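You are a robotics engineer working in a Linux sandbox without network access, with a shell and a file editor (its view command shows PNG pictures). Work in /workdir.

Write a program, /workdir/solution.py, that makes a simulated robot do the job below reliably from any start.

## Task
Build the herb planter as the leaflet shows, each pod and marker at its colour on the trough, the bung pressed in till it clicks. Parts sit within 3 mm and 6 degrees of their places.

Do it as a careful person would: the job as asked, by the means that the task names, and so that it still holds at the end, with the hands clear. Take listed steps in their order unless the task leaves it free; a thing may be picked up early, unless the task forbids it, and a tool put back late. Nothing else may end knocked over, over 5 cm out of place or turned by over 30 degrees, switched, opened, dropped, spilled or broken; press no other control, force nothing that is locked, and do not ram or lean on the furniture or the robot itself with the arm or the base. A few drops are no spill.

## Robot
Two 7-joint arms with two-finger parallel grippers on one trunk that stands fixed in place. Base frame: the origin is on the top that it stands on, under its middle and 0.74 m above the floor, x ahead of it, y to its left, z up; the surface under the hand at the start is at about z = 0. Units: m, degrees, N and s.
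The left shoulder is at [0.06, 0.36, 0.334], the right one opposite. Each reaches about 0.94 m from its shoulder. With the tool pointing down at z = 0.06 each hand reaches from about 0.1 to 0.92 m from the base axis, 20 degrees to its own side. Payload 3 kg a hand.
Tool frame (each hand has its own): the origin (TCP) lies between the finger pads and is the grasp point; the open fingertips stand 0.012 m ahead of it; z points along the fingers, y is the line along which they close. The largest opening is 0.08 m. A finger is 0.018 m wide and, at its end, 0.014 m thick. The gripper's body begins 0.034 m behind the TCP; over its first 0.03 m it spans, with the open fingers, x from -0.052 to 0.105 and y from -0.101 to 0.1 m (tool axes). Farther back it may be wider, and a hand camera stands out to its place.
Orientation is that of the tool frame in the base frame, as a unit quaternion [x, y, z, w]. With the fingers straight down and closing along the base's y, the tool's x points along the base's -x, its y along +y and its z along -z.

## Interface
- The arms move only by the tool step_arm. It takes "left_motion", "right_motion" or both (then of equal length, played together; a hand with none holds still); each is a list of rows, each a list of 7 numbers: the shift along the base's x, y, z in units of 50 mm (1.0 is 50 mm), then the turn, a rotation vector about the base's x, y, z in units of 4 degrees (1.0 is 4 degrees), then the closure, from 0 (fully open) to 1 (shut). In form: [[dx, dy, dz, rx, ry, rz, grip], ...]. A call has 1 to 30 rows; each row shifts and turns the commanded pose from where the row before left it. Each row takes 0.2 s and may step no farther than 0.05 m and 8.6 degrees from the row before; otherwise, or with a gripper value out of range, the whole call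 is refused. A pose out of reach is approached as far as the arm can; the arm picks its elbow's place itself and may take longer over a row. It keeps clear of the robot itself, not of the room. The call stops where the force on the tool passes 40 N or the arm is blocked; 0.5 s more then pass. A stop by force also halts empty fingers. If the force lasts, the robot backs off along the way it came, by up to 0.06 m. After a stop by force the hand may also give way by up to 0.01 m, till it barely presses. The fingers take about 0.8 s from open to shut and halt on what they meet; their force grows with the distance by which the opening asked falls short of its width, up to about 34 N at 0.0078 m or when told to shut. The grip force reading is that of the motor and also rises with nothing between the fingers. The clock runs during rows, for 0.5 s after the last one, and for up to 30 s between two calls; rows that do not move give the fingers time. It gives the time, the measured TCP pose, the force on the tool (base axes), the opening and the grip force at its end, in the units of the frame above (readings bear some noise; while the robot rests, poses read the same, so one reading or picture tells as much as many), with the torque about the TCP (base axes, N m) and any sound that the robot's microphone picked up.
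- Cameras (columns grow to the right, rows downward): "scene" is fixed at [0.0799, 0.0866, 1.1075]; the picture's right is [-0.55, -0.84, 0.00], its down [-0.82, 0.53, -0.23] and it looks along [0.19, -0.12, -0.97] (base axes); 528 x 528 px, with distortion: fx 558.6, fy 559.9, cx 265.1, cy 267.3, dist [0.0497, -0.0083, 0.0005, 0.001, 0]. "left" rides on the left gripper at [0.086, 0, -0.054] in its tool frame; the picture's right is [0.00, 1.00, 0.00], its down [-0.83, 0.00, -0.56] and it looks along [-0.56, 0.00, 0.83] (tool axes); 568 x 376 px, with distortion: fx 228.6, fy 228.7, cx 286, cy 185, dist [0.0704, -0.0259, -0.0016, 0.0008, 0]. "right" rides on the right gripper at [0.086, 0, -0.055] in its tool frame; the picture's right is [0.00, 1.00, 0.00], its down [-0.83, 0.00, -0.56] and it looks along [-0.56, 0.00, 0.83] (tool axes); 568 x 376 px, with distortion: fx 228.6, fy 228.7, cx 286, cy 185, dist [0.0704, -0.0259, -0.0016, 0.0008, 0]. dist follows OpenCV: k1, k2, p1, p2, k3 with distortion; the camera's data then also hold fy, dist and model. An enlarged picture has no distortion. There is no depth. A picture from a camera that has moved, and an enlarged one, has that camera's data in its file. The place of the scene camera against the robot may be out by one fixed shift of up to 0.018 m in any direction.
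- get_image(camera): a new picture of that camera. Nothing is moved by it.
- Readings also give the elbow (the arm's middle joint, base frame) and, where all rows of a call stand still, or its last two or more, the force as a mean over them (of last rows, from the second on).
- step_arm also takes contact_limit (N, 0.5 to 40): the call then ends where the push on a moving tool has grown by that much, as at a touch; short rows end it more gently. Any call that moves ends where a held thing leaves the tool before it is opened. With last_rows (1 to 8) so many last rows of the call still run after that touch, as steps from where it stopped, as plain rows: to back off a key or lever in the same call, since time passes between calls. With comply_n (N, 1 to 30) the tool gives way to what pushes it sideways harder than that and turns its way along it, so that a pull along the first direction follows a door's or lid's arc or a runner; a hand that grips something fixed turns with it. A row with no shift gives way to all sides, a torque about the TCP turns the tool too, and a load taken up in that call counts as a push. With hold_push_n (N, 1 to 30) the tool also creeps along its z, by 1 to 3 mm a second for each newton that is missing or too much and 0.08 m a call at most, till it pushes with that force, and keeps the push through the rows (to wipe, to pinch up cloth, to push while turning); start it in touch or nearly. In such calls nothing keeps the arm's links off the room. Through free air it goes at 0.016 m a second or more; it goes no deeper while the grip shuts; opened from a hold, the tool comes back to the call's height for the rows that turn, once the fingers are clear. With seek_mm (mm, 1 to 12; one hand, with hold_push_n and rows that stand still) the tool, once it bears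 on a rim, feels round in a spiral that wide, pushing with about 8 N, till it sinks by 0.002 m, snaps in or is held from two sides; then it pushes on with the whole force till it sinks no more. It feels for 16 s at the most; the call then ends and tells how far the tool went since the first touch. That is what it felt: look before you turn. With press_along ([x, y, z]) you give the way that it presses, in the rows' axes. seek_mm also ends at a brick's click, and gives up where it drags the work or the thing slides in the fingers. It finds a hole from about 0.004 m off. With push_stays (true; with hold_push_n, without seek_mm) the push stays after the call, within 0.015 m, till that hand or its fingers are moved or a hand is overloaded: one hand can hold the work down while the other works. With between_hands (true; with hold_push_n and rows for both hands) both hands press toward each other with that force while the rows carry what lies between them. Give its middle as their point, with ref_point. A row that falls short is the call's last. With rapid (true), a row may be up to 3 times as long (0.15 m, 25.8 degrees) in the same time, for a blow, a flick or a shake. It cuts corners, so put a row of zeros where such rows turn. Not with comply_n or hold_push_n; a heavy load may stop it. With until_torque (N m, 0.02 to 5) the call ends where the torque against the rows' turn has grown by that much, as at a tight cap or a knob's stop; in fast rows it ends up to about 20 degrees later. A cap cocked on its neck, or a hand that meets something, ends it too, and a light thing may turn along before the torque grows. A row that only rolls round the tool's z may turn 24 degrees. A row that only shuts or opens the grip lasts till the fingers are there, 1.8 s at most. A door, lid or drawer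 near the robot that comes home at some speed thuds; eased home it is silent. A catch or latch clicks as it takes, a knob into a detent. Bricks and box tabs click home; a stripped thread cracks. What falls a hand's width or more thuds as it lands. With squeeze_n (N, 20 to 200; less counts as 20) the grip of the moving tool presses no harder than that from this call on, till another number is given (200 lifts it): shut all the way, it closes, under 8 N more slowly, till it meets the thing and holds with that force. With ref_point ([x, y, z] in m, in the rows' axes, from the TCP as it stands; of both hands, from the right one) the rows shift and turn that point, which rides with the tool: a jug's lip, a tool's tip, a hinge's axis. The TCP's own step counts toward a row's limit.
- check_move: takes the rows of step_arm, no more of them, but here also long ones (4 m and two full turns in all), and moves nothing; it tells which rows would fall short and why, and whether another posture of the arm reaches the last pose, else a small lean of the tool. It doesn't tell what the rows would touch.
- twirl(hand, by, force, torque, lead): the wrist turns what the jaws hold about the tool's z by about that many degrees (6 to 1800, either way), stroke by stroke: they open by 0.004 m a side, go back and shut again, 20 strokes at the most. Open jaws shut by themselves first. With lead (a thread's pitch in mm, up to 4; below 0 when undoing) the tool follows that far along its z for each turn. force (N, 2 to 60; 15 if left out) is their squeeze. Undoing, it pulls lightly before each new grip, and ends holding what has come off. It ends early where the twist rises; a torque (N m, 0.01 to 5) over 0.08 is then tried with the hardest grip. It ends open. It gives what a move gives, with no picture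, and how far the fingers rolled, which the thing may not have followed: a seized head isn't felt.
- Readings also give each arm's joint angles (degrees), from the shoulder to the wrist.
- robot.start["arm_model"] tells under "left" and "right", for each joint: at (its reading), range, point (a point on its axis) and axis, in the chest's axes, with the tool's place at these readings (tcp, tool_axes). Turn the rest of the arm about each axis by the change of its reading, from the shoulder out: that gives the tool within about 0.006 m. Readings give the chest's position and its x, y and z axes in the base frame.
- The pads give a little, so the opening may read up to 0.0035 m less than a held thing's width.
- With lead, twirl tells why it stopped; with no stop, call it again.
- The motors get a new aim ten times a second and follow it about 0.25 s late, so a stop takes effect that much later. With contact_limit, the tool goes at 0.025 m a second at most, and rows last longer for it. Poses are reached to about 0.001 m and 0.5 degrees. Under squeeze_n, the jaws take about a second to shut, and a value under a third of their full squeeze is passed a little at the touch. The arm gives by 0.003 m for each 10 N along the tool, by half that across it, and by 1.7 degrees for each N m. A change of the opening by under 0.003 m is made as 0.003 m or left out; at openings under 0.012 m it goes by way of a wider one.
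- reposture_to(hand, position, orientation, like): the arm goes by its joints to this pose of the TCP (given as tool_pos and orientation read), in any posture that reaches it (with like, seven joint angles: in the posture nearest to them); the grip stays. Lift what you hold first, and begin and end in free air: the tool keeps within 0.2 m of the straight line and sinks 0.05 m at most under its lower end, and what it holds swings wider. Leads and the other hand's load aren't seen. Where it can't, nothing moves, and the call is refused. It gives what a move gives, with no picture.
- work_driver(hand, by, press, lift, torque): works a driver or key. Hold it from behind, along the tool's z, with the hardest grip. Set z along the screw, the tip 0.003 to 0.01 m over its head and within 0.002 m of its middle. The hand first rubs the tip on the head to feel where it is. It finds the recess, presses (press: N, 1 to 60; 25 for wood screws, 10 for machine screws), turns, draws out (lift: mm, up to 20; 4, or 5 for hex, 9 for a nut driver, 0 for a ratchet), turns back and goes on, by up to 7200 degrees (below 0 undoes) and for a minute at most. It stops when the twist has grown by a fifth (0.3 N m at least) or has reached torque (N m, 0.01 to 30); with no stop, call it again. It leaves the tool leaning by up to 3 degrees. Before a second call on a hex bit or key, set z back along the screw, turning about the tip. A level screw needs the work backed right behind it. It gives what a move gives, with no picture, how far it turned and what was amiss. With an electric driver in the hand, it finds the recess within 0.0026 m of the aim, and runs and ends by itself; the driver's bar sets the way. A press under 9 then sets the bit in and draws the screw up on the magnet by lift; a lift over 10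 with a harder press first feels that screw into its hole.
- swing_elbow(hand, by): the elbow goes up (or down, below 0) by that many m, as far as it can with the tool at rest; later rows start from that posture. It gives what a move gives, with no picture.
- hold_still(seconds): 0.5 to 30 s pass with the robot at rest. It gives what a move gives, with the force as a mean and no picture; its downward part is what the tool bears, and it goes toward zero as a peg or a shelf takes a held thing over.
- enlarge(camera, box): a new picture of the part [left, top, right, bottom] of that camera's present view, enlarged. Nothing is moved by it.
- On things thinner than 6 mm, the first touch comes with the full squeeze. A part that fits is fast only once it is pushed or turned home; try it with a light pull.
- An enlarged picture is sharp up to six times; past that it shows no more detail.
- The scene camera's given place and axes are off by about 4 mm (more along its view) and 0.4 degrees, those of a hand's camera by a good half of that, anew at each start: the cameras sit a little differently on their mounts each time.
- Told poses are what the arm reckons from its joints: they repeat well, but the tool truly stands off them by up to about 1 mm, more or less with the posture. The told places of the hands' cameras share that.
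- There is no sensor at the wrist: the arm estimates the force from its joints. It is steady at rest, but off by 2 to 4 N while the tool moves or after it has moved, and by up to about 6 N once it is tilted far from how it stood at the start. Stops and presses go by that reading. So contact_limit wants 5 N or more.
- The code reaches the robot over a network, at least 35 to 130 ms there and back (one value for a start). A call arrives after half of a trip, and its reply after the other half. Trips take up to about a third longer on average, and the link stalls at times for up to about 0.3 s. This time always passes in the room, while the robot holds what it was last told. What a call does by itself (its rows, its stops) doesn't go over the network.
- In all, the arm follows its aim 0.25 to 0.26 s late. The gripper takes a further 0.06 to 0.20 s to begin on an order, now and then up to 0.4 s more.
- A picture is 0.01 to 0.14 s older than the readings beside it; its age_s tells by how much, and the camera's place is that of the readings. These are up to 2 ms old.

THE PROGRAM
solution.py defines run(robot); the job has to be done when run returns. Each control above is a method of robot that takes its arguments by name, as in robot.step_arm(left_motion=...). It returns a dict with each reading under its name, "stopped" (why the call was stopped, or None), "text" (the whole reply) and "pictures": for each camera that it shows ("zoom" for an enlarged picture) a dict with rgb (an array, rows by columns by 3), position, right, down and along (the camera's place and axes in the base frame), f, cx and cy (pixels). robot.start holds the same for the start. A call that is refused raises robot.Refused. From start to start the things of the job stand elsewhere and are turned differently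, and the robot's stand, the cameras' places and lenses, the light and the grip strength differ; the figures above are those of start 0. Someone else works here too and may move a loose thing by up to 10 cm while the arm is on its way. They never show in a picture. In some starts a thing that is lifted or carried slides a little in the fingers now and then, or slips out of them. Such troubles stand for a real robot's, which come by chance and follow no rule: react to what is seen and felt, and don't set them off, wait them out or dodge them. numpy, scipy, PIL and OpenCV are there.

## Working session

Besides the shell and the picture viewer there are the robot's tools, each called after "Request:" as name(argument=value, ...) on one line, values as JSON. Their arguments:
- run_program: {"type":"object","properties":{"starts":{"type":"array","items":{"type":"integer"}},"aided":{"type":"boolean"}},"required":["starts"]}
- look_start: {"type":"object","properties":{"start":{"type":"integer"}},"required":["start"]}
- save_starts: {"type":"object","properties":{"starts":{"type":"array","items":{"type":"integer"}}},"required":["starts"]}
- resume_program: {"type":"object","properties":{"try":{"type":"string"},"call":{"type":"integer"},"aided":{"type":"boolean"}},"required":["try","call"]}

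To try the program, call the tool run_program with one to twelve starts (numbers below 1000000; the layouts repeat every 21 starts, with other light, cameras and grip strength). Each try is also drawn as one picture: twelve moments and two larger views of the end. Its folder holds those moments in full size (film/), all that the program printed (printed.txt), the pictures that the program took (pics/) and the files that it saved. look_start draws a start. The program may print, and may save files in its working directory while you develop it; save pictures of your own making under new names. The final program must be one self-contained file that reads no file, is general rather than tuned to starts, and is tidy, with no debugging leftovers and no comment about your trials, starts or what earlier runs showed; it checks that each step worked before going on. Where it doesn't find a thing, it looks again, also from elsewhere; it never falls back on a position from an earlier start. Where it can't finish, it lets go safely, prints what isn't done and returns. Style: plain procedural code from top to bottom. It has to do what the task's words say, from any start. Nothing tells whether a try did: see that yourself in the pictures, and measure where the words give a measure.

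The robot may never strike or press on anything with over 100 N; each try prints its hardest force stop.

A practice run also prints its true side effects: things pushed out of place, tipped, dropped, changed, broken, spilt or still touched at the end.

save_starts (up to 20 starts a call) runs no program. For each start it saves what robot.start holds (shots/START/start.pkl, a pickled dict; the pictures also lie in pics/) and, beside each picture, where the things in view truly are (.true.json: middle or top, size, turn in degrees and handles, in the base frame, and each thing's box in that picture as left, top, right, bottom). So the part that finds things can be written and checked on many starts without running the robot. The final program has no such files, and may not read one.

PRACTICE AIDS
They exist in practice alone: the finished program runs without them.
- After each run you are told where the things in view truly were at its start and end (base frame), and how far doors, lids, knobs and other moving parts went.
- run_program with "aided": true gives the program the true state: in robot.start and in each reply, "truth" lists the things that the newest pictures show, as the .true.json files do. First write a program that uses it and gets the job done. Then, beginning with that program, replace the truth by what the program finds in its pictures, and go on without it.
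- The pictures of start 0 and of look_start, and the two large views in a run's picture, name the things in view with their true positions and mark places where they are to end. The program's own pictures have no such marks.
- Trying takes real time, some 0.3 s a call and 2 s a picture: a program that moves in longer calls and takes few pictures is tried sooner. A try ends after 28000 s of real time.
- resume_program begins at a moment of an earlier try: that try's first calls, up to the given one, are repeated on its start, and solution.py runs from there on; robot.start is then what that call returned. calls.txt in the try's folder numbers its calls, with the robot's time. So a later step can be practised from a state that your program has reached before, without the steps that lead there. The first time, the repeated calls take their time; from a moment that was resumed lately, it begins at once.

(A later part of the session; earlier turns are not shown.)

```bash
cd /workdir; cat src/65_find.py src/55_colour.py
```

```text
# ---------------------------------------------------------------- finding things

SURE, LIKELY = 0.4, 0.27
CELL = 3.0
AREA = np.array([[40.0, -720], [680, 500]])


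def telling_colours(kind):
    """The colour that gives a part away, then its others that show well."""
    colours = [colour for colour, _ in PIECES[kind] if colour not in ('mark', 'clear', 'glass', 'white') or kind == 'bar']
    return [colour for colour in dict.fromkeys(colours) if colour != 'mark']


def colour_volume(views, colours, height):
    """For each cell of the space over the table, the share of the views that show one of these colours there."""
    size = tuple(int(n) for n in (AREA[1] - AREA[0]) / CELL)
    levels = np.arange(0, height + 2 * CELL, 2 * CELL)
    sums = np.zeros((len(levels), size[1], size[0], 2), np.float32)
    for view in views:
        like = np.max([colour_map(view, colour) for colour in colours], 0)
        layers = np.dstack([like, np.ones_like(like)]).astype(np.float32)
        lens = np.array([[view['f'], 0, view['centre'][0]], [0, view['f'], view['centre'][1]], [0, 0, 1]])
        mapping = lens @ inverse(camera_of(view))[:3]
        x, y = np.meshgrid(np.arange(size[0], dtype=np.float32), np.arange(size[1], dtype=np.float32))
        for level, z in enumerate(levels):
            plane = mapping @ np.array([[CELL, 0, AREA[0, 0]], [0, CELL, AREA[0, 1]], [0, 0, z], [0, 0, 1]])
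            ahead = np.float32(plane[2, 0]) * x + np.float32(plane[2, 1]) * y + np.float32(plane[2, 2]) > 60
            sums[level] += cv2.warpPerspective(layers, plane, size, flags=cv2.INTER_LINEAR | cv2.WARP_INVERSE_MAP) * ahead[..., None]
    return sums[..., 0] / (sums[..., 1] + 0.3)


def volume_at(volume, points):
    cells = np.rint((points - [*AREA[0], 0]) / [CELL, CELL, 2 * CELL]).astype(int)
    x, y, z = (np.clip(cells[..., k], 0, volume.shape[2 - k] - 1) for k in range(3))
    return volume[z, y, x]


@lru_cache(None)
def probes_of(kind):
    """Points inside the telling piece of a part, inside the whole of it, and just outside it."""
    colours = telling_colours(kind)
    low, high = corners_of(kind)[[0, -1]]
    cloud = np.random.default_rng(2).uniform(low - 8, high + 8, (30000, 3))
    depth = [distance([solid for colour, solid in PIECES[kind] if colour in some], cloud) for some in (colours[:1], colours)]
    openings = [(shape, at, size + [0, 0, 20]) for colour, (shape, at, size) in PIECES[kind] if colour == 'mark']
    if kind == 'plate':
        depth = [np.maximum(d, -distance(openings, cloud)) for d in depth]
    inner = [cloud[d < 0.3 * d.min()][:30] for d in depth]
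    return inner[0], inner[1], cloud[(depth[1] > 4) & (depth[1] < 7)][:50]


def seeds_in(volume, height):
    """Places on the table over which a volume is strongest at a height, where no known thing accounts for that."""
    level = volume[min(int(round(height / (2 * CELL))), len(volume) - 1)]
    cells = np.argwhere(level > 0.2)
    if not len(cells):
        return np.zeros((0, 3))
    seeds = np.pad(cells[:, ::-1] * CELL + AREA[0], ((0, 0), (0, 1)))
    shares = level[tuple(cells.T)] * (distance(BODY + things_around(), seeds + height * UP, 5) > 0)
    return seeds[shares > max(0.2, 0.4 * shares.max())]


def guesses(views, kind, floors, count):
    """Resting poses of a kind of part that the colours in the views speak for, best first."""
    colours = telling_colours(kind)
    height = max(floors) + min(span_of(kind), 170 if is_round(kind) else 72)
    telling = colour_volume(views, colours[:1], height)
    whole = telling if len(colours) == 1 else colour_volume(views, colours, height)
    key, inner, outer = probes_of(kind)
    anchor = key[np.argmin(np.linalg.norm(key - key.mean(0), axis=1))]
    found = []
    for floor in floors:
        for tilt in RESTS[family(kind)]:
            upright = is_round(kind) and tilt in (0, 180)
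            yaws = [0] if upright else np.arange(0, 360, min(20, 800 / span_of(kind)))
            rest = resting(kind, tilt, 0, [0, 0, floor])
            seeds = seeds_in(telling, carry(rest, anchor)[2])
            seeds = seeds[::1 + len(seeds) // (6000 if upright else 1200)]
            for yaw in yaws if len(seeds) else []:
                pose = frame(axes=rot(2, yaw)) @ rest
                pose[:2, 3] -= carry(pose, anchor)[:2]
                around = carry(pose, outer)
                shares = [volume_at(volume, seeds[:, None] + points).mean(1) for volume, points in (
                    (telling, carry(pose, key)), (whole, carry(pose, inner)), (whole, around[around[:, 2] > floor - 5]))]
                scores = (shares[0] + shares[1]) / 2 - 0.7 * shares[2]
                for _ in range(count):
                    best = scores.argmax()
                    found.append((scores[best], tilt, shifted(pose, seeds[best])))
                    scores[np.linalg.norm(seeds - seeds[best], axis=1) < 25] = -1
    chosen = []
    for score, tilt, pose in sorted(found, key=lambda guess: -guess[0]):
        near = [other for _, other, at in chosen if np.linalg.norm(carry(at, anchor) - carry(pose, anchor)) < 25]
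        if score > 0.08 and tilt not in near and len(chosen) < count:
            chosen.append((score, tilt, pose))
    return chosen


def levelled(kind, pose):
    """The same pose of a part; a round one is spun so that its x axis lies level."""
    if not is_round(kind):
        return pose
    across = np.cross(UP, pose[:3, 2]) + [1e-4, 0, 0]
    across = unit(across - (across @ pose[:3, 2]) * pose[:3, 2])
    return frame(pose[:3, 3], np.array([across, np.cross(pose[:3, 2], across), pose[:3, 2]]).T)


def spun_like(kind, pose, like):
    """The same pose of a part; a round one is spun so that it differs least from another pose."""
    return frame(pose[:3, 3], tip_onto(like[:3, 2], pose[:3, 2]) @ like[:3, :3]) if is_round(kind) else pose


def colour_share(views, part, pose):
    """How much of what some views should show of a part in this pose has its colours."""
    points, hiders, shares = carry(pose, np.vstack(probes_of(part['kind'])[:2])), solids_around(part), []
    for view in views:
        colours, shown = samples_at(view, points[None])
        shown[0] &= ~hidden(hiders + hand_solids(view['tool'], view['opening']), camera_of(view)[:3, 3], points)
        shares.extend(np.max([likeness(view, colour, colours) for colour in telling_colours(part['kind'])], 0)[shown])
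    return np.mean(shares) if shares else 0


def rated(views, part, guess, spreads=([6, 6, 2, 5, 5, 8], [2, 2, 2, 5, 5, 4])):
    """Fits a part from a guess. Gives a score for the match, which falls if the pose is impossible, and the pose."""
    score, pose, seen = fit(views, part['kind'], guess, spreads, solids_around(part), slack=0.5)
    gap = support_gap(part, pose)
    return score * seen / (seen + 25) / (1 + max(0, gap - 2) / 12 + max(0, -gap - 2) / 5), pose


def grounded(views, part, score, pose):
    """Prefers a pose in which a part rests on its floor, and square if it nearly is, unless the pictures speak against it."""
    tilt = 180 * round(tilt_of(pose) / 180)
    if abs(tilt_of(pose) - tilt) > 9:
        rest, spread = shifted(pose, -UP * np.clip(support_gap(part, pose), -6, 6)), [3, 3, 0.3, 2, 2, 2]
    else:
        middle = middle_of(part['kind'])
        axes = tip_onto(pose[:3, 2], UP * np.cos(np.radians(tilt))) @ pose[:3, :3]
        rest = frame(carry(pose, middle) - axes @ middle, axes)
        lowest = carry(rest, corners_of(part['kind']))[:, 2].min()
        floor = min([0, MAT_TOP, lowest + 3], key=lambda height: abs(height - lowest))
        rest, spread = shifted(rest, UP * (floor - lowest) * (floor in (0, MAT_TOP))), [1.5, 1.5, 1.2, 0.2, 0.2, 2]
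    rest_score, rest = rated(views, part, rest, [spread])
    return (max(score, rest_score), rest) if rest_score > 0.88 * score else (score, pose)


def best_of(entries):
    return max(entries, key=lambda entry: entry[0])


def best_rest(views, part, pose, floors):
    """Tries all the ways in which a part can rest about where a pose has it; gives the best score and pose."""
    kind = part['kind']
    lowest = carry(pose, surface_of(kind))[:, 2].min()
    spot = [*carry(pose, middle_of(kind))[:2], max([height for height in floors if height < lowest + 5] or [0])]
    rests = [resting(kind, tilt, yaw, spot) for tilt in RESTS[family(kind)] + [22]
             for yaw in ([0] if is_round(kind) and tilt % 180 == 0 else range(0, 360, 45))]
    best = best_of([rated(views, part, rest) for rest in rests + [pose]])
    return best_of([best, rated(views, part, best[1])])


def credible(views, part, score, pose):
    """Whether a find matches well, or fairly well and has the right colours."""
    return score > SURE + 0.05 or (score > LIKELY and colour_share(views, part, pose) > 0.4)


def ruled_out(kind, pose):
    return any(kind == other and np.linalg.norm(carry(pose, middle_of(kind)) - middle) < 15 for other, middle in now['ruled out'])


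def locate(views, parts, floors):
    """Looks in some views for lost parts of one kind, and notes the poses of those that it finds."""
    kind, parts = parts[0]['kind'], list(parts)
    tried = [rated(views, parts[0], guess) for _, _, guess in guesses(views, kind, floors, 2 + 4 * len(parts) + len(now['ruled out']))]
    homes = [now['mat'] @ frame(place) for place in HOLDER_PLACES.get(family(kind), [])]
    for home in homes + [seat_pose(part['bound for']) for part in parts if part['bound for']]:
        score, pose = rated(views, parts[0], home, [[1, 1, 0.5, 0.3, 0.3, 0.5]])
        tried.append((1.3 * score * (support_gap(parts[0], pose) > -2.5), pose))
    tried = [(score, pose) for score, pose in tried if not ruled_out(kind, pose)]
    for _ in range(len(parts) + 2):
        if not tried or not parts:
            break
        score, pose = best_of(tried)
        middle = carry(pose, middle_of(kind))
        if score < SURE or (kind == 'bung' and score < 0.7):
            score, pose = best_of([(score, pose), best_rest(views, parts[0], pose, floors)])
        score, pose = grounded(views, parts[0], score, pose)
        body = placed(pose, solids_of(kind))
        tried = [(rating, at) for rating, at in tried if distance(body, carry(at, surface_of(kind)), 5).min() > -3
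                 and np.linalg.norm(carry(at, middle_of(kind)) - middle) > 12]
        if credible(views, parts[0], score, pose) and not ruled_out(kind, pose):
            parts.pop(0).update(pose=levelled(kind, pose), score=score)


def trough_in(views):
    """The best score and pose for the trough, from its colour and then its edges."""
    top = colour_volume(views, ['trough'], TOP)[int(TOP / (2 * CELL))]
    cells = CELL * np.stack(np.broadcast_arrays(*np.meshgrid(np.arange(-60, 61), np.arange(-60, 61)), 0), -1)
    matches, fits = [], []
    for yaw in range(0, 180, 3):
        inside = (np.abs(cells @ rot(2, yaw)) <= corners_of('trough')[-1]).all(-1)
        _, match, _, cell = cv2.minMaxLoc(cv2.filter2D(top, -1, np.float32(inside), borderType=cv2.BORDER_CONSTANT))
        matches.append((match, frame([*(AREA[0] + CELL * np.array(cell)), 0], rot(2, yaw))))
    for half_turn in (0, 180):
        for slide in (0, -25, 25, -50, 50):
            pose = best_of(matches)[1] @ frame([slide, 0, 0], rot(2, half_turn))
            riders = [solid for part in now['parts'] if part['seat']
                      for solid in placed(pose @ inverse(now['trough']) @ part['pose'], solids_of(part['kind']))]
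            score, pose, seen = fit(views, 'trough', pose, [[14, 9, 1, 0.2, 0.2, 3], [4, 4, 1, 0.2, 0.2, 1]], riders, slack=1.5)
            fits.append((score * min(1, seen / 80), pose))
    return best_of(fits)


def find_trough(views):
    """The trough's pose, allowing for a light that is warmer or cooler than assumed; None if it is not in the views."""
    score, pose = best_of([trough_in([dict(view, tinge=warmth * WARMER) for view in views]) for warmth in (-1, 0, 1, 2)])
    return pose if score > SURE else None


def samples_at(view, points):
    """A view's colours at a grid of points, and which of the points it shows."""
    pixels = project(view, points)
    return cv2.remap(view['smooth'], np.float32(pixels), None, cv2.INTER_LINEAR), in_picture(view, pixels)


def find_leaflet(views):
    """A solid round the leaflet, which leans back behind the mat: in its plane the views agree on its print."""
    sheet = np.stack(np.broadcast_arrays(np.arange(-140.0, 140, 2), 0, np.arange(70.0, 200, 2)[:, None]), -1)
    best = (-np.inf, None)
    for back in range(160, 230, 3):
        for yaw in np.arange(-7.5, 8, 1.5):
            pose = now['mat'] @ frame([0, back, 0], rot(2, yaw) @ rot(0, -30))
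            prints = []
            for view in views:
                colours, shown = samples_at(view, carry(pose, sheet))
                if shown.mean() > 0.15:
                    light = np.log(colours.mean(2) + 8)
                    detail = cv2.GaussianBlur(light, (0, 0), 1.2) - cv2.GaussianBlur(light, (0, 0), 5)
                    prints.append(np.clip(detail, -0.1, 0.1) * cv2.erode(np.uint8(shown), np.ones((13, 13))))
            best = best_of([best, ((np.sum(prints, 0) ** 2).sum() - np.sum(np.square(prints)), pose)])
    return placed(best[1], [box([-245, -3, 0], [320, 60, 325])])[0]


def read_labels(views):
    """The colours of the three labels on the trough's front, from its left; None if they are not all seen."""
    patch = np.stack(np.broadcast_arrays(np.arange(-21.0, 22, 3), -53.5, np.array([[25.0], [28.0]])), -1)
    votes, solids = np.zeros((3, len(HERBS))), solids_around()
    for view in views:
        eye = camera_of(view)[:3, 3]
        if angle(eye - now['trough'][:3, 3], -now['trough'][:3, 1]) > 70:
            continue
        for k in range(3):
            points = carry(now['trough'], patch + [(k - 1) * PITCH, 0, 0])
            colours, shown = samples_at(view, points)
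            shown &= ~hidden(solids, eye, points.reshape(-1, 3)).reshape(shown.shape)
            votes[k] += [(likeness(view, herb, 2 * colours) * shown).sum() for herb in HERBS]
    order = votes.argmax(1)
    return [HERBS[k] for k in order] if len(set(order)) == 3 and votes.max(1).min() > 4 else None
# ---------------------------------------------------------------- colours

# Ranges of log(red / green), log(blue / green) and log brightness for each colour, and how soft their ends are.
COLOURS = {
    'trough': [(-0.12, 0.01, -0.50, -0.20, 3.3, 6, 0.025)],
    'cream': [(0.05, 0.18, -0.36, -0.17, 4.3, 6, 0.02), (-0.02, 0.12, -0.25, 0.03, 5.47, 6, 0.02)],
    'white': [(-0.03, 0.04, -0.08, 0.03, 5.2, 6, 0.02), (0.0, 0.12, -0.22, -0.05, 5.42, 6, 0.02)],
    'black': [(-0.03, 0.14, -0.2, 0.0, 0, 3.6, 0.03), (0.04, 0.13, -0.16, -0.04, 0, 4.7, 0.025)],
    'brown': [(0.15, 0.36, -0.45, -0.15, 0, 4.2, 0.03)],
    'wood': [(0.22, 0.42, -0.7, -0.38, 4.1, 5.4, 0.04)],
    'teal': [(-0.5, -0.19, -0.12, 0.16, 3.3, 5.5, 0.025)],
    'green': [(-0.8, -0.33, -1.0, -0.42, 0, 6, 0.06)],
    'purple': [(0.22, 0.65, 0.28, 0.75, 0, 6, 0.06)],
    'yellow': [(0.0, 0.4, -1.9, -0.85, 3.3, 6, 0.06)],
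    'orange': [(0.5, 0.9, -1.1, -0.45, 3.3, 6, 0.06)],
    'red': [(0.85, 1.4, -0.42, -0.05, 3.3, 6, 0.06)],
}
TROUGH_TINT = np.array([-0.025, -0.27])
WARMER = np.array([0.045, -0.03])


def tint_of(rgb):
    logs = np.log(rgb + np.float32(8))
    return logs[..., 0] - logs[..., 1], logs[..., 2] - logs[..., 1], logs.sum(-1) / 3


def likeness(view, colour, rgb):
    """From 0 to 1, how well some pixels of a view match a colour."""
    red, blue, light = tint_of(rgb)
    cast = np.float32(now['colour cast'][view['hand']] + view.get('tinge', 0))
    best = 0
    for *ends, softness in COLOURS[colour]:
        excess = sum(((value - np.clip(value, low, high)) / soft) ** 2 for value, low, high, soft
                     in zip((red - cast[0], blue - cast[1], light), ends[::2], ends[1::2], (softness, softness, 0.1)))
        best = np.maximum(best, np.exp(-0.5 * excess))
    return best


def colour_map(view, colour):
    """Where a view shows a colour; black has to be darker than its surroundings, which a broad shadow is not."""
    like = likeness(view, colour, view['smooth'])
    if colour == 'black':
        light = tint_of(cv2.GaussianBlur(view['smooth'], (0, 0), 1.5))[2]
        size = int(min(75 * view['f'] / view['told'][2, 3], 200))
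        like *= np.clip((cv2.morphologyEx(light, cv2.MORPH_CLOSE, np.ones((size, size))) - light) / 0.3, 0, 1)
    return like


def edge_weight(view, colour, contrast, inside, outside):
    """How much a step in a picture looks like the border of a piece of this colour."""
    if colour in ('glass', 'teal'):
        return 0.8 * contrast ** 2 / (contrast ** 2 + 0.03 ** 2)
    if colour == 'clear':
        veiled = np.where(outside.mean(-1) < 55, inside[..., 1] > outside[..., 1], inside[..., 0] < outside[..., 0])
        return 0.8 * veiled * contrast ** 2 / (contrast ** 2 + 0.04 ** 2)
    match = likeness(view, colour, inside) * (1 - 0.5 * likeness(view, colour, outside))
    return contrast ** 2 / (contrast ** 2 + 0.07 ** 2) * (0.3 + 0.7 * match)


def balance_colours(views, trough):
    """Takes each camera's colour cast from the top of the trough."""
    spots = carry(trough, [(u, v, TOP) for u in np.arange(-155, 156, 10) for v in (45, -47)])
    for hand in HANDS:
        samples = []
        for view in views:
            pixels = project(view, spots)
            if view['hand'] == hand:
                columns, rows = pixels[in_picture(view, pixels)].round().astype(int).T
                samples.extend(view['smooth'][rows, columns])
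        samples = np.array([sample for sample in samples if 60 < sample[1] < 235])
        if len(samples) > 10:
            now['colour cast'][hand] = np.clip(np.median(tint_of(samples)[:2], axis=1) - TROUGH_TINT, -0.12, 0.12)
```

```bash
cd /workdir; cat src/75_survey.py src/90_run.py src/25_scene.py; cat dev/tail.py dev/d1.py dev/s5.py dev/ed.py
```

```text
# ---------------------------------------------------------------- looking round

# The hand, the point that it looks at (in the mat's frame), and the bearing, slant and distance of its view.
VIEWPOINTS = [('left', (0, 20, 40), 0, 42, 340), ('left', (-60, 0, 40), -90, 12, 400), ('left', (-200, -30, 40), 180, 15, 390),
              ('right', (250, 0, 40), 0, 25, 400), ('right', (290, 0, 40), 70, 8, 420), ('right', (40, 0, 40), 100, 30, 380),
              ('right', (230, -20, 40), 180, 15, 400)]
MORE_VIEWPOINTS = [('right', (0, -50, 30), 15, 45, 300), ('right', (150, -170, 0), -150, 10, 340), ('left', (-280, 0, 30), 20, 25, 360),
                   ('left', (-120, -160, 0), 160, 10, 340), ('right', (400, 30, 0), -40, 20, 380), ('left', (0, 110, 30), -90, 0, 330)]
LEDGES = (SEAT_HEIGHTS['post'][0], TOP, SEAT_HEIGHTS['dome'][0])
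SEARCH_ORDER = ['plate', 'bar', 'post', 'float', 'tube', 'pod', 'marker', 'bung', 'dome', 'basket']


def views_from(hand, target, bearing, slant, reach):
    return wide_views(hand) if aim_camera(hand, np.array(target, float), bearing, slant, reach) else []


def views_over_mat(hand, target, *sight):
    return views_from(hand, carry(now['mat'], target), *sight)


def locate_lost(views, floors):
    for kind in sorted(dict.fromkeys(part['kind'] for part in lost_parts()), key=lambda kind: SEARCH_ORDER.index(family(kind))):
        locate(views, [part for part in lost_parts() if part['kind'] == kind], floors)


def sight_trough(hands):
    """Looks down on the table from high up, with one hand after the other, until the trough is seen; gives the views."""
    views = []
    for hand, (target, bearing) in zip(hands, (((330, -90, 30), 0), ((330, 60, 30), -60), ((330, -240, 30), 60))):
        views += views_from(hand, target, bearing, 5, 470)
        trough = find_trough(views) if views else None
        if trough is not None:
            return views, trough
    return views, None


def survey():
    """Finds the trough, the leaflet and the parts, and gives the order of the herbs' labels; None if that fails."""
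    now.update({'trough': None, 'fixtures': UNSEEN, 'ruled out': [], 'camera fix': dict.fromkeys(HANDS, np.eye(4)),
                'colour cast': dict.fromkeys(HANDS, np.zeros(2))})
    for part in now['parts']:
        part['pose'] = None
    views, trough = sight_trough(('left', 'left', 'right'))
    if trough is None:
        return None
    now['mat'] = trough
    for viewpoint in VIEWPOINTS:
        views += views_over_mat(*viewpoint)
    balance_colours(views, trough)
    now['mat'] = now['trough'] = calibrate(views, trough)
    balance_colours(views, now['trough'])
    fixtures = placed(now['mat'], GROUND + HOLDERS) + [find_leaflet(views)]
    for viewpoint in MORE_VIEWPOINTS + [None]:
        now['fixtures'] = fixtures
        locate_lost(views, (0, MAT_TOP))
        herbs = read_labels(views)
        if viewpoint is None or (herbs and not lost_parts()):
            return herbs
        now['fixtures'] = fixtures + UNSEEN[:2]
        views += views_over_mat(*viewpoint)


def regain_trough(hand):
    """Finds the trough anew after it has been moved."""
    _, trough = sight_trough([hand] * 3)
    if trough is None:
        raise Setback('the trough is nowhere to be seen')
    set_trough(trough @ frame(axes=rot(2, 180 * (trough[:3, 0] @ now['trough'][:3, 0] < 0))))


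def hands_for(spot):
    """The hands, the one on the side of a spot first."""
    return HANDS if spot[1] > now['mat'][1, 3] else HANDS[::-1]


def examine(part):
    """Looks closely at a part that has been seen from afar; if it is not there after all, that place is ruled out."""
    middle = box_of(part).mean(0)
    views = list(islice(views_round(part, hands_for(middle)), 2))
    if not views:
        return True
    score, pose = grounded(views, part, *best_rest(views, part, part['pose'], (0, MAT_TOP) + LEDGES))
    if credible(views, part, score, pose):
        part.update(pose=levelled(part['kind'], pose), score=score)
        return True
    now['ruled out'].append((part['kind'], middle))
    part['pose'] = None
    return False


def find_lost(views, floors):
    """Looks in some views for the lost parts and examines what it finds, a few times over if that proves wrong."""
    for _ in range(3):
        lost = lost_parts()
        locate_lost(views, floors)
        if all([examine(part) for part in lost if part['pose'] is not None]):
            return


def search(part):
    """Looks for a lost part: round the place where it was last seen, then everywhere."""
    spot = carry(now['mat'], [0, 0, 0]) if part['last pose'] is None else carry(part['last pose'], middle_of(part['kind']))
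    spot[2] = 30
    near, far = hands_for(spot)
    inward = -90 if near == 'left' else 90
    sights = [(near, spot, inward, 5, 340), (near, spot, 0, 25, 340), (near, spot, 180, 15, 340), (far, spot, -inward, 15, 380)]
    sights += [(hand, carry(now['mat'], target), *sight) for hand, target, *sight in VIEWPOINTS + MORE_VIEWPOINTS]
    views, now['ruled out'] = [], []
    part['searches'] += 1
    for count, sight in enumerate(sights, 1):
        views += views_from(*sight)
        for floors in ((0, MAT_TOP), LEDGES) if count in (2, 4, 8, 11, len(sights)) and views else ():
            find_lost(views, floors)
            if part['pose'] is not None:
                return True
    return False
# ---------------------------------------------------------------- the job

MOST_GOES = 16


def steps_for(herbs):
    """The leaflet's steps in their order: the kind of part and its place on the trough."""
    pots = [(k * PITCH, 8) for k in (-1, 0, 1)]
    steps = ([('plate', (0, 8))] + [('basket', pot) for pot in pots] + [(herb + ' pod', pot) for herb, pot in zip(herbs, pots)]
             + [('dome', pot) for pot in pots] + [(herb + ' marker', (pot[0], -39)) for herb, pot in zip(herbs, pots)]
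             + [('bung', (-121, -30)), ('tube', (121, -30)), ('float', (121, -30))]
             + [('post', place) for place in POST_PLACES] + [('bar', (0, 8))])
    return [{'kind': kind, 'place': place, 'spare': False, 'goes': 0} for kind, place in steps]


def parts_for(step):
    """The loose parts that could serve a step, after a search for any that have gone missing."""
    for part in lost_parts():
        if part['pose'] is None and not part['searches']:
            search(part)
    parts = [part for part in now['parts'] if part['kind'] == step['kind'] and part['seat'] is None]
    if all(part['pose'] is None for part in parts) and parts[0]['searches'] < 3:
        search(parts[0])
    if all(part['pose'] is None for part in parts):
        raise Setback('the %s is nowhere to be seen' % step['kind'])
    return [part for part in parts if part['pose'] is not None]


def move_part(plan):
    """Takes a part and puts it at its goal; if that fails three times, it is set down."""
    part, hand, step = plan['part'], plan['hand'], plan['goal']['step']
    take(plan)
    for _ in range(3):
        if now['held'][hand]:
            attempt(put, hand, seat_goal(part, step) if step else plan['goal'])
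    if now['held'][hand]:
        set_down(hand)


def bring_part(step):
    """Makes one move toward having a part at a step's seat, unless one has already fallen into place."""
    parts = parts_for(step)
    for part in parts:
        if sits_at(step, part['pose']):
            part.update(seat=step, checked=False)
            return
    plan = plan_step(step, parts)
    if plan is None:
        lose(parts[0], 'cannot be taken as it seems to lie')
    move_part(plan)


def parts_at(step):
    return [part for part in now['parts'] if part['seat'] is step]


def try_step(step):
    """One go at a step: brings a part if its seat is empty, and checks the one that is there."""
    if not parts_at(step):
        bring_part(step)
    for part in parts_at(step):
        if part['kind'] != 'bung':
            confirm(part)
        elif not any(attempt(press_home, part, push) or has_clicked() for push in BUNG_PUSHES):
            lose(part, 'does not go home')
        part['checked'] = True


def build(steps):
    """Works on the first step that is not done, until none is left or one has had too many goes; gives those left."""
    while True:
        left = [step for step in steps if not any(part['checked'] for part in parts_at(step))]
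        if not left or left[0]['goes'] == MOST_GOES:
            return left
        left[0]['goes'] += 1
        attempt(try_step, left[0])


def finish(left):
    """Frees and parks the hands, and tells what is left to do."""
    for hand in HANDS:
        if now['held'][hand]:
            attempt(set_down, hand)
        rise(hand)
        travel(hand, REST)
    print('Not done: %s.' % ', '.join(step['kind'] for step in left) if left else 'The planter is built.')


def begin(robot):
    now.clear()
    now.update({'robot': robot, 'trough': None, 'fixtures': UNSEEN, 'lens': robot.start['pictures'], 'heard': '',
                'missed': {hand: [] for hand in HANDS}, 'closure': dict.fromkeys(HANDS, 0), 'held': dict.fromkeys(HANDS),
                'tool offset': dict.fromkeys(HANDS, np.zeros(3))})
    now['parts'] = [{'kind': step['kind'], 'pose': None, 'last pose': None, 'seat': None, 'checked': False,
                     'bound for': None, 'has stuck': False, 'searches': 1, 'shifts': 0} for step in steps_for(HERBS)]
    note(robot.start)
    now['aim'] = {hand: tool_of(hand) for hand in HANDS}


def run(robot):
    begin(robot)
    travel('right', REST)
    herbs = survey() or survey()
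    if herbs is None:
        print('The trough or its labels could not be made out.')
    finish(build(steps_for(herbs)) if herbs else steps_for(HERBS))
# ---------------------------------------------------------------- what stands where

# What is known at the moment: the robot's last readings, the hands' state and the things' poses.
now = {}

# The robot's own fixed parts, the table, and the space below, beyond and above that travelling arms stay out of.
BODY = ([box([-160, -35, 90], [82, 35, 150]), drum(52, 0, 100), box([-400, -35, 100], [30, 35, 450]),
         box([-400, -50, 450], [-40, 50, 1100])]
        + [solid for y in (-360, 360) for solid in (drum(78, 0, 145, 60, y), box([-100, y - 92, 0], [76, y + 92, 14]))])
TABLE = box([-400, -1200, -100], [1000, 1200, 0])
FENCE = [box([100, -700, 0], [700, 500, 76]), box([790, -1200, 0], [1300, 1200, 1500]), box([-400, -1200, 920], [1300, 1200, 1500])]

# Room left for the kit and the leaflet until they have been seen.
UNSEEN = [box([140, -600, 0], [520, 400, 110]), box([320, 80, 0], [460, 400, 185]), box([520, -450, 0], [800, 300, 200]),
          box([570, -450, 0], [800, 300, 320])]


class Setback(Exception):
    """Something did not go as planned, and the step has to be tried afresh."""


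def things_around(part=None):
    """The trough and the parts whose places are known, but for one, as solids."""
    solids = [] if now['trough'] is None else placed(now['trough'], TROUGH_WALLS)
    for other in now['parts']:
        if other is not part and other['pose'] is not None:
            solids += placed(other['pose'], solids_of(other['kind']))
    return solids


def solids_around(part=None):
    return [TABLE] + BODY + now['fixtures'] + things_around(part)


def lost_parts():
    return [part for part in now['parts'] if part['pose'] is None]


def haunts():
    """The columns of space in which the lost parts were last seen."""
    clouds = [carry(part['last pose'], corners_of(part['kind'])) for part in lost_parts() if part['last pose'] is not None]
    return [box([*(cloud.min(0)[:2] - 5), 0], np.minimum(cloud.max(0) + 5, [1e4, 1e4, 190])) for cloud in clouds]


def box_of(part):
    return carry(part['pose'], corners_of(part['kind']))


def lose(part, why):
    part.update({'last pose': part['pose'], 'pose': None, 'seat': None, 'searches': 0})
    raise Setback('the %s %s' % (part['kind'], why))


def support_gap(part, pose):
    """How far a part in this pose floats over what could bear it; negative where it sinks in. In the opening that
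    it was bound for, it can be at any height."""
    if part['bound for']:
        x, y, z = (pose - seat_pose(part['bound for']))[:3, 3]
        if np.hypot(x, y) < 10 and -4 < z < depth_of(part['kind']) and tilt_of(pose) < 30:
            return 0
    bearers = [TABLE] + BODY + placed(now['mat'], GROUND) + things_around(part)
    cores = [at[:3, 3] for _, at, _ in solids_of(part['kind'])]
    return distance(bearers, carry(pose, np.vstack([surface_of(part['kind']), cores])), 30).min()


def settled(part):
    """The pose in which a part that has been let go comes to rest."""
    kind, pose = part['kind'], part['pose']
    tilt = nearest_rest(kind, tilt_of(pose))
    axes = tip_onto(pose[:3, 2], rot(2, heading(pose[:3, 2])) @ rot(1, tilt) @ UP) @ pose[:3, :3]
    rest = frame(carry(pose, middle_of(kind)) - axes @ middle_of(kind), axes)
    return shifted(rest, -UP * support_gap(part, rest))


def seat_pose(step):
    return now['trough'] @ frame([*step['place'], SEAT_HEIGHTS[family(step['kind'])][0]])


def sits_at(step, pose):
    """Whether a part in this pose has both of its ends at a step's seat, as nearly as the cameras can tell."""
    kind, on_seat = step['kind'], inverse(seat_pose(step)) @ pose
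    ends = np.outer([0, 1], [0, 0, corners_of(kind)[-1, 2]]) if is_round(kind) else corners_of(kind)
    misses = [np.linalg.norm(carry(on_seat, ends @ rot(2, half_turn)) - ends, axis=1) for half_turn in (0, 180)]
    return tilt_of(on_seat) < 5 and any(miss.mean() < 3.5 and miss.max() < 6 for miss in misses)


def load_balls(kind, in_hand):
    points = carry(in_hand, surface_of(kind, 11.0))
    return np.hstack([points, np.full((len(points), 1), 2.0)])


def set_trough(pose):
    """Notes the trough's pose; the parts that sit on it go along."""
    for part in now['parts']:
        if part['seat'] is not None:
            part['pose'] = pose @ inverse(now['trough']) @ part['pose']
    now['trough'] = pose


# ======== development logging
import pickle as _pk, time as _tm, traceback as _tb
np.set_printoptions(precision=2,suppress=True,linewidth=190)
import builtins as _bi
_DBG=open('debug.txt','w')
def print(*a,**k):
    _bi.print(*a,file=_DBG,flush=True)
    if str(a[0]).startswith(('Not done','The planter','Traceback','The trough')): _bi.print(*a)
_LOG={'views':[],'fits':[],'events':[]}
_LOUD=[False]; _KEYS=set()
def _t(): return '[%4d %3d]'%(now['readings'].get('t',0),len(_LOG['views']))
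def _pv(p): return np.concatenate([p[:3,3],[tilt_of(p),heading(p[:3,0])]])
def _d(a,b): return np.concatenate([(inverse(a)@b)[:3,3],Rotation.from_matrix((inverse(a)@b)[:3,:3]).as_rotvec(degrees=True)])
def _state(): return {k:_pk.loads(_pk.dumps(now.get(k))) for k in ('parts','mat','trough','fixtures','camera fix','colour cast','ruled out')}
def _wrap(name,before=None,after=None):
    f=globals()[name]
    def g(*a,**k):
        c=before(*a,**k) if before else None
        r=f(*a,**k)
        if after: after(r,c,*a,**k)
        return r
    globals()[name]=g
def _photo(v,c,*a):
    v['id']=len(_LOG['views']); _LOG['views'].append({k:x for k,x in v.items() if k not in('rgb','smooth')})
_wrap('photograph',after=_photo)
def _note(r,c,reply):
    s={k:v for k,v in reply.items() if k not in _KEYS and not k.startswith('stopped in')} if _KEYS and 'left_tool_pos' in reply else None
    if not _KEYS: _KEYS.update(reply); _KEYS.update(['stopped','text','pictures','truth','stops so far']+[h+x for h in HANDS for x in ('_mean force'," joints allow a turn about the tool's z of")])
    if reply.get('stopped') or s: print(_t(),'     stopped:',str(reply.get('stopped')).replace('the force on the tool changed by as much as was asked','touch').split('; the commanded')[0][:160],s or '')
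    if 'text' in reply: _LOG['events'].append((len(_LOG['views']),reply['text'],reply.get('truth')))
_wrap('note',after=_note)
def _ev(tag,part,views,**k): _LOG['fits'].append(dict(tag=tag,kind=part['kind'],pose=part['pose'],idx=[p is part for p in now['parts']].index(True),views=[v['id'] for v in views],state=_state(),**k))
def _survey(r,c):
    if now['trough'] is None: return print('survey failed')
    print(_t(),'survey',r,_pv(now['trough']),now['colour cast'],{h:_d(np.eye(4),now['camera fix'][h]) for h in HANDS})
    print('   ',' | '.join('%s %s'%(p['kind'],'LOST' if p['pose'] is None else '%.2f'%p['score']+(' t%d'%tilt_of(p['pose']) if tilt_of(p['pose'])>2 else '')) for p in now['parts'])); _LOG['world']=_state()
_wrap('survey',after=_survey)
_wrap('plan_step',before=lambda s,p:_tm.process_time(),after=lambda r,c,s,p:print(_t(),'== %s: %s cost %.0f lean %.0f yaw %.0f at %s %s (%.0fs)'%(r['part']['kind'],r['hand'],r['cost'],angle(r['tool'][:3,2],-UP),heading(r['tool'][:3,0]),_pv(r['part']['pose']).round(),'' if r['goal']['step'] else 'STAGE',_tm.process_time()-c) if r else '== NO PLAN'))
_wrap('search',before=lambda p:print(_t(),'search',p['kind'],p['last pose'] is not None and p['last pose'][:3,3]),after=lambda r,c,p:print(_t(),'  found',r and (_pv(p['pose']),'%.2f'%p['score'])))
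def _stood(r,c,views,part,score,pose):
    if _LOUD[0]: print(_t(),'   refit %.2f (was %.2f)'%(r[0],part['score']),(r[1]-part['pose'])[:3,3],'tilt %.1f free %.2f/%.1f'%(tilt_of(r[1]),score,tilt_of(pose))); _ev('refit',dict.__call__(part) if 0 else part,views,result=r)
_wrap('grounded',after=_stood)
_r0=refit
def refit(*a):
    _LOUD[0]=True
    try: return _r0(*a)
    finally: _LOUD[0]=False
_wrap('take',after=lambda r,c,plan:print(_t(),'   held %.1f'%plan['part']['width'],_d(inverse(plan['hold']['tool']),plan['part']['in hand'])))
def _lih(r,c,h,views):
    p=now['held'][h]; k=p['kind']; b=np.array([[0,0,0.],[0,0,corners_of(k)[-1,2]]]); d=carry(p['in hand'],b)-carry(c,b)
    print(_t(),'   in hand %.2f bottom %s top %s turn %s'%(_F[-7],d[0],d[1],turn_between(c,p['in hand'])),'SLID' if any(_O[-2:]) else ''); _ev('hand',p,views,prior=c,hand=h)
_wrap('look_in_hand',before=lambda h,v:now['held'][h]['in hand'],after=_lih)
_wrap('track_trough',before=lambda v,p:now['trough'],after=lambda r,c,v,p:(print(_t(),'   trough %.2f'%_S[0],_d(c,now['trough'])[[0,1,2,5]]),_ev('trough',p,v,result=(0,now['trough']),prior=c)))
def _sink(r,c,h,b):
    p=now['held'][h]; print(_t(),'   sink left %.1f'%r,'F',reading(h,'contact_force'),'off',tool_of(h)[:2,3]-b[:2],'at',carry(inverse(now['trough']),(tool_of(h)@p['in hand'])[:3,3]) if p else '','open %.1f'%opening_of(h))
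_wrap('sink',before=lambda h,b:tool_of(h),after=_sink)
def _play(r,c,h,rows,**o):
    if 'hold_push_n' in o or o.get('contact_limit',0)>20: print(_t(),'   push moved',(tool_of(h)-c)[:3,3],'F',reading(h,'contact_force'))
_wrap('play',before=lambda h,*a,**o:tool_of(h),after=_play)
_S=[0]
_F=[]; _O=[0]
_wrap('fit',after=lambda r,c,*a,**k:(_S.__setitem__(0,r[0]),_F.append(r[0])))
_wrap('outdoes',after=lambda r,c,*a:_O.append(r))
_wrap('examine',before=lambda p:(_pv(p['pose']),p['score']),after=lambda r,c,p:print(_t(),'  examine',p['kind'],c[0].round(),'%.2f'%c[1],'->',r and (_pv(p['pose']).round(),'%.2f'%p['score'])))
_wrap('seated_pose',after=lambda r,c,v,p:(print(_t(),'   confirm %.2f'%r[0],_d(p['pose'],r[1]),'' if sits_at(p['seat'],r[1]) else 'OFF'),_ev('confirm',p,v,result=r)))
_wrap('set_down',before=lambda h:print(_t(),'set down'))
_wrap('regain_trough',before=lambda h:print(_t(),'regain'),after=lambda r,c,h:print(_t(),'  trough now',_pv(now['trough'])))
_run=run
def run(robot):
    try: _run(robot)
    except Exception: _tb.print_exc(); print(_tb.format_exc())
    finally:
        _LOG['end']=_state(); _pk.dump(_LOG,open('log.pkl','wb')); print('cpu %.0f'%_tm.process_time())

_wrap('glide',after=lambda r,c,h,t:print(_t(),'   glide',t[-1][:3,3]))
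_wrap('reposture',after=lambda r,c,h,q:(not r or np.abs(q-joints_of(h)).max()>20) and print(_t(),'   reposture',r,q.round(),joints_of(h).round()))
def _save(step):
    s={k:v for k,v in now.items() if k not in('robot','lens')}; s['readings']={k:v for k,v in now['readings'].items() if k not in('pictures','truth','text')}
    s['lens']={h:dict(now['lens'][h],rgb=now['lens'][h]['rgb'].shape) for h in HANDS}
    _LOG.setdefault('saves',[]).append((step,_pk.dumps(s),dict(SEAT_HEIGHTS)))
_wrap('try_step',before=_save)
exec(open('/workdir/dev/lib.py').read())
L=load_run(sys.argv[1]); reset(); now.update(pickle.loads(pickle.dumps(L['world']))); V=[view_of(L,i) for i in range(16)]
P=[p for p in now['parts'] if p['kind']=='dome']
for p in P: print(pv(p['pose']),p['score']); p['pose']=None
for p in now['parts']:
    if p['kind']=='basket': p['pose']=None
for s,t,g in guesses(V,'dome',(0,10),14):
    r=rated(V,P[0],g); print('%.2f'%s,t,pv(g).round(),'-> %.2f'%r[0],pv(r[1]).round(),'%.2f'%colour_share(V,P[0],r[1]))
r=rated(V,P[0],frame([float(x) for x in sys.argv[2:5]])); print('true',r[0],pv(r[1]),colour_share(V,P[0],r[1]))
ims=[]
for v in V:
    c=project(v,carry(r[1],[0,0,30]))
    if in_picture(v,c,10):
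        im=draw(v,[('dome',r[1])],flip=False,scale=3); x,y=(c*3).astype(int); im=cv2.copyMakeBorder(im,200,200,200,200,0)[y:y+400,x:x+400]; ims.append(label(im.copy(),str(v['id'])))
grid(ims,4)
exec(open('/workdir/dev/lib.py').read())
import re,os
for d in sys.argv[1:]:
    L=load_run(d); f=d+'/debug.txt' if os.path.exists(d+'/debug.txt') else d+'/printed.txt'
    n=int(re.search(r'\[ *\d+ +(\d+)\] survey',open(f).read()).group(1))
    reset(); now.update(pickle.loads(pickle.dumps(L['world']))); now['ruled out']=[]
    old=[(p['kind'],p['pose']) for p in now['parts']]
    for p in now['parts']: p['pose']=None
    views=[view_of(L,i) for i in range(n)]; t0=time.process_time()
    locate_lost(views,(0,MAT_TOP)); msg=[]
    for p in now['parts']:
        if p['pose'] is None: msg.append(p['kind']+' LOST'); continue
        e=min([(np.linalg.norm(carry(p['pose'],middle_of(k))-carry(o,middle_of(k))),abs(tilt_of(o)-tilt_of(p['pose']))) for k,o in old if k==p['kind'] and o is not None]+[(999,0)])
        if e[0]>3 or e[1]>5: msg.append('%s off %.0f %.0f (%.2f) %s'%(p['kind'],*e,p['score'],pv(p['pose']).round()))
    # confirm events
    for e in L['fits']:
        if e['tag']=='confirm':
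            v,part=restore(L,e); part['seat']=part['seat'] or None
            if not part['seat']: continue
            s,pose=seated_pose(v,part); ok=s>LIKELY and sits_at(part['seat'],pose)
            was=e['result'][0]>LIKELY and sits_at(part['seat'],e['result'][1])
            if ok!=was or not ok: msg.append('confirm %s pic %d %s was %s %.2f %s'%(part['kind'],e['views'][-1]+1,ok,was,s,(pose-part['pose'])[:3,3].round(1)))
            if ok:
                now['trough']=e['state']['trough']; p0=part['pose']; part['pose']=shifted(p0,-7*UP); s,pose=seated_pose(v,part)
                if abs((pose-p0)[2,3])>3.5 and s>LIKELY: msg.append('blind '+part['kind'])
    print(d,n,'%.0fs'%(time.process_time()-t0),msg,flush=True)
def sub(f,a,b,n=1):
    s=open(f).read(); assert a in s,(f,a); open(f,'w').write(s.replace(a,b,n))
def cut(f,a,b,new):
    s=open(f).read(); i=s.index(a); j=s.index(b,i) if b else len(s); open(f,'w').write(s[:i]+new+s[j:])
```

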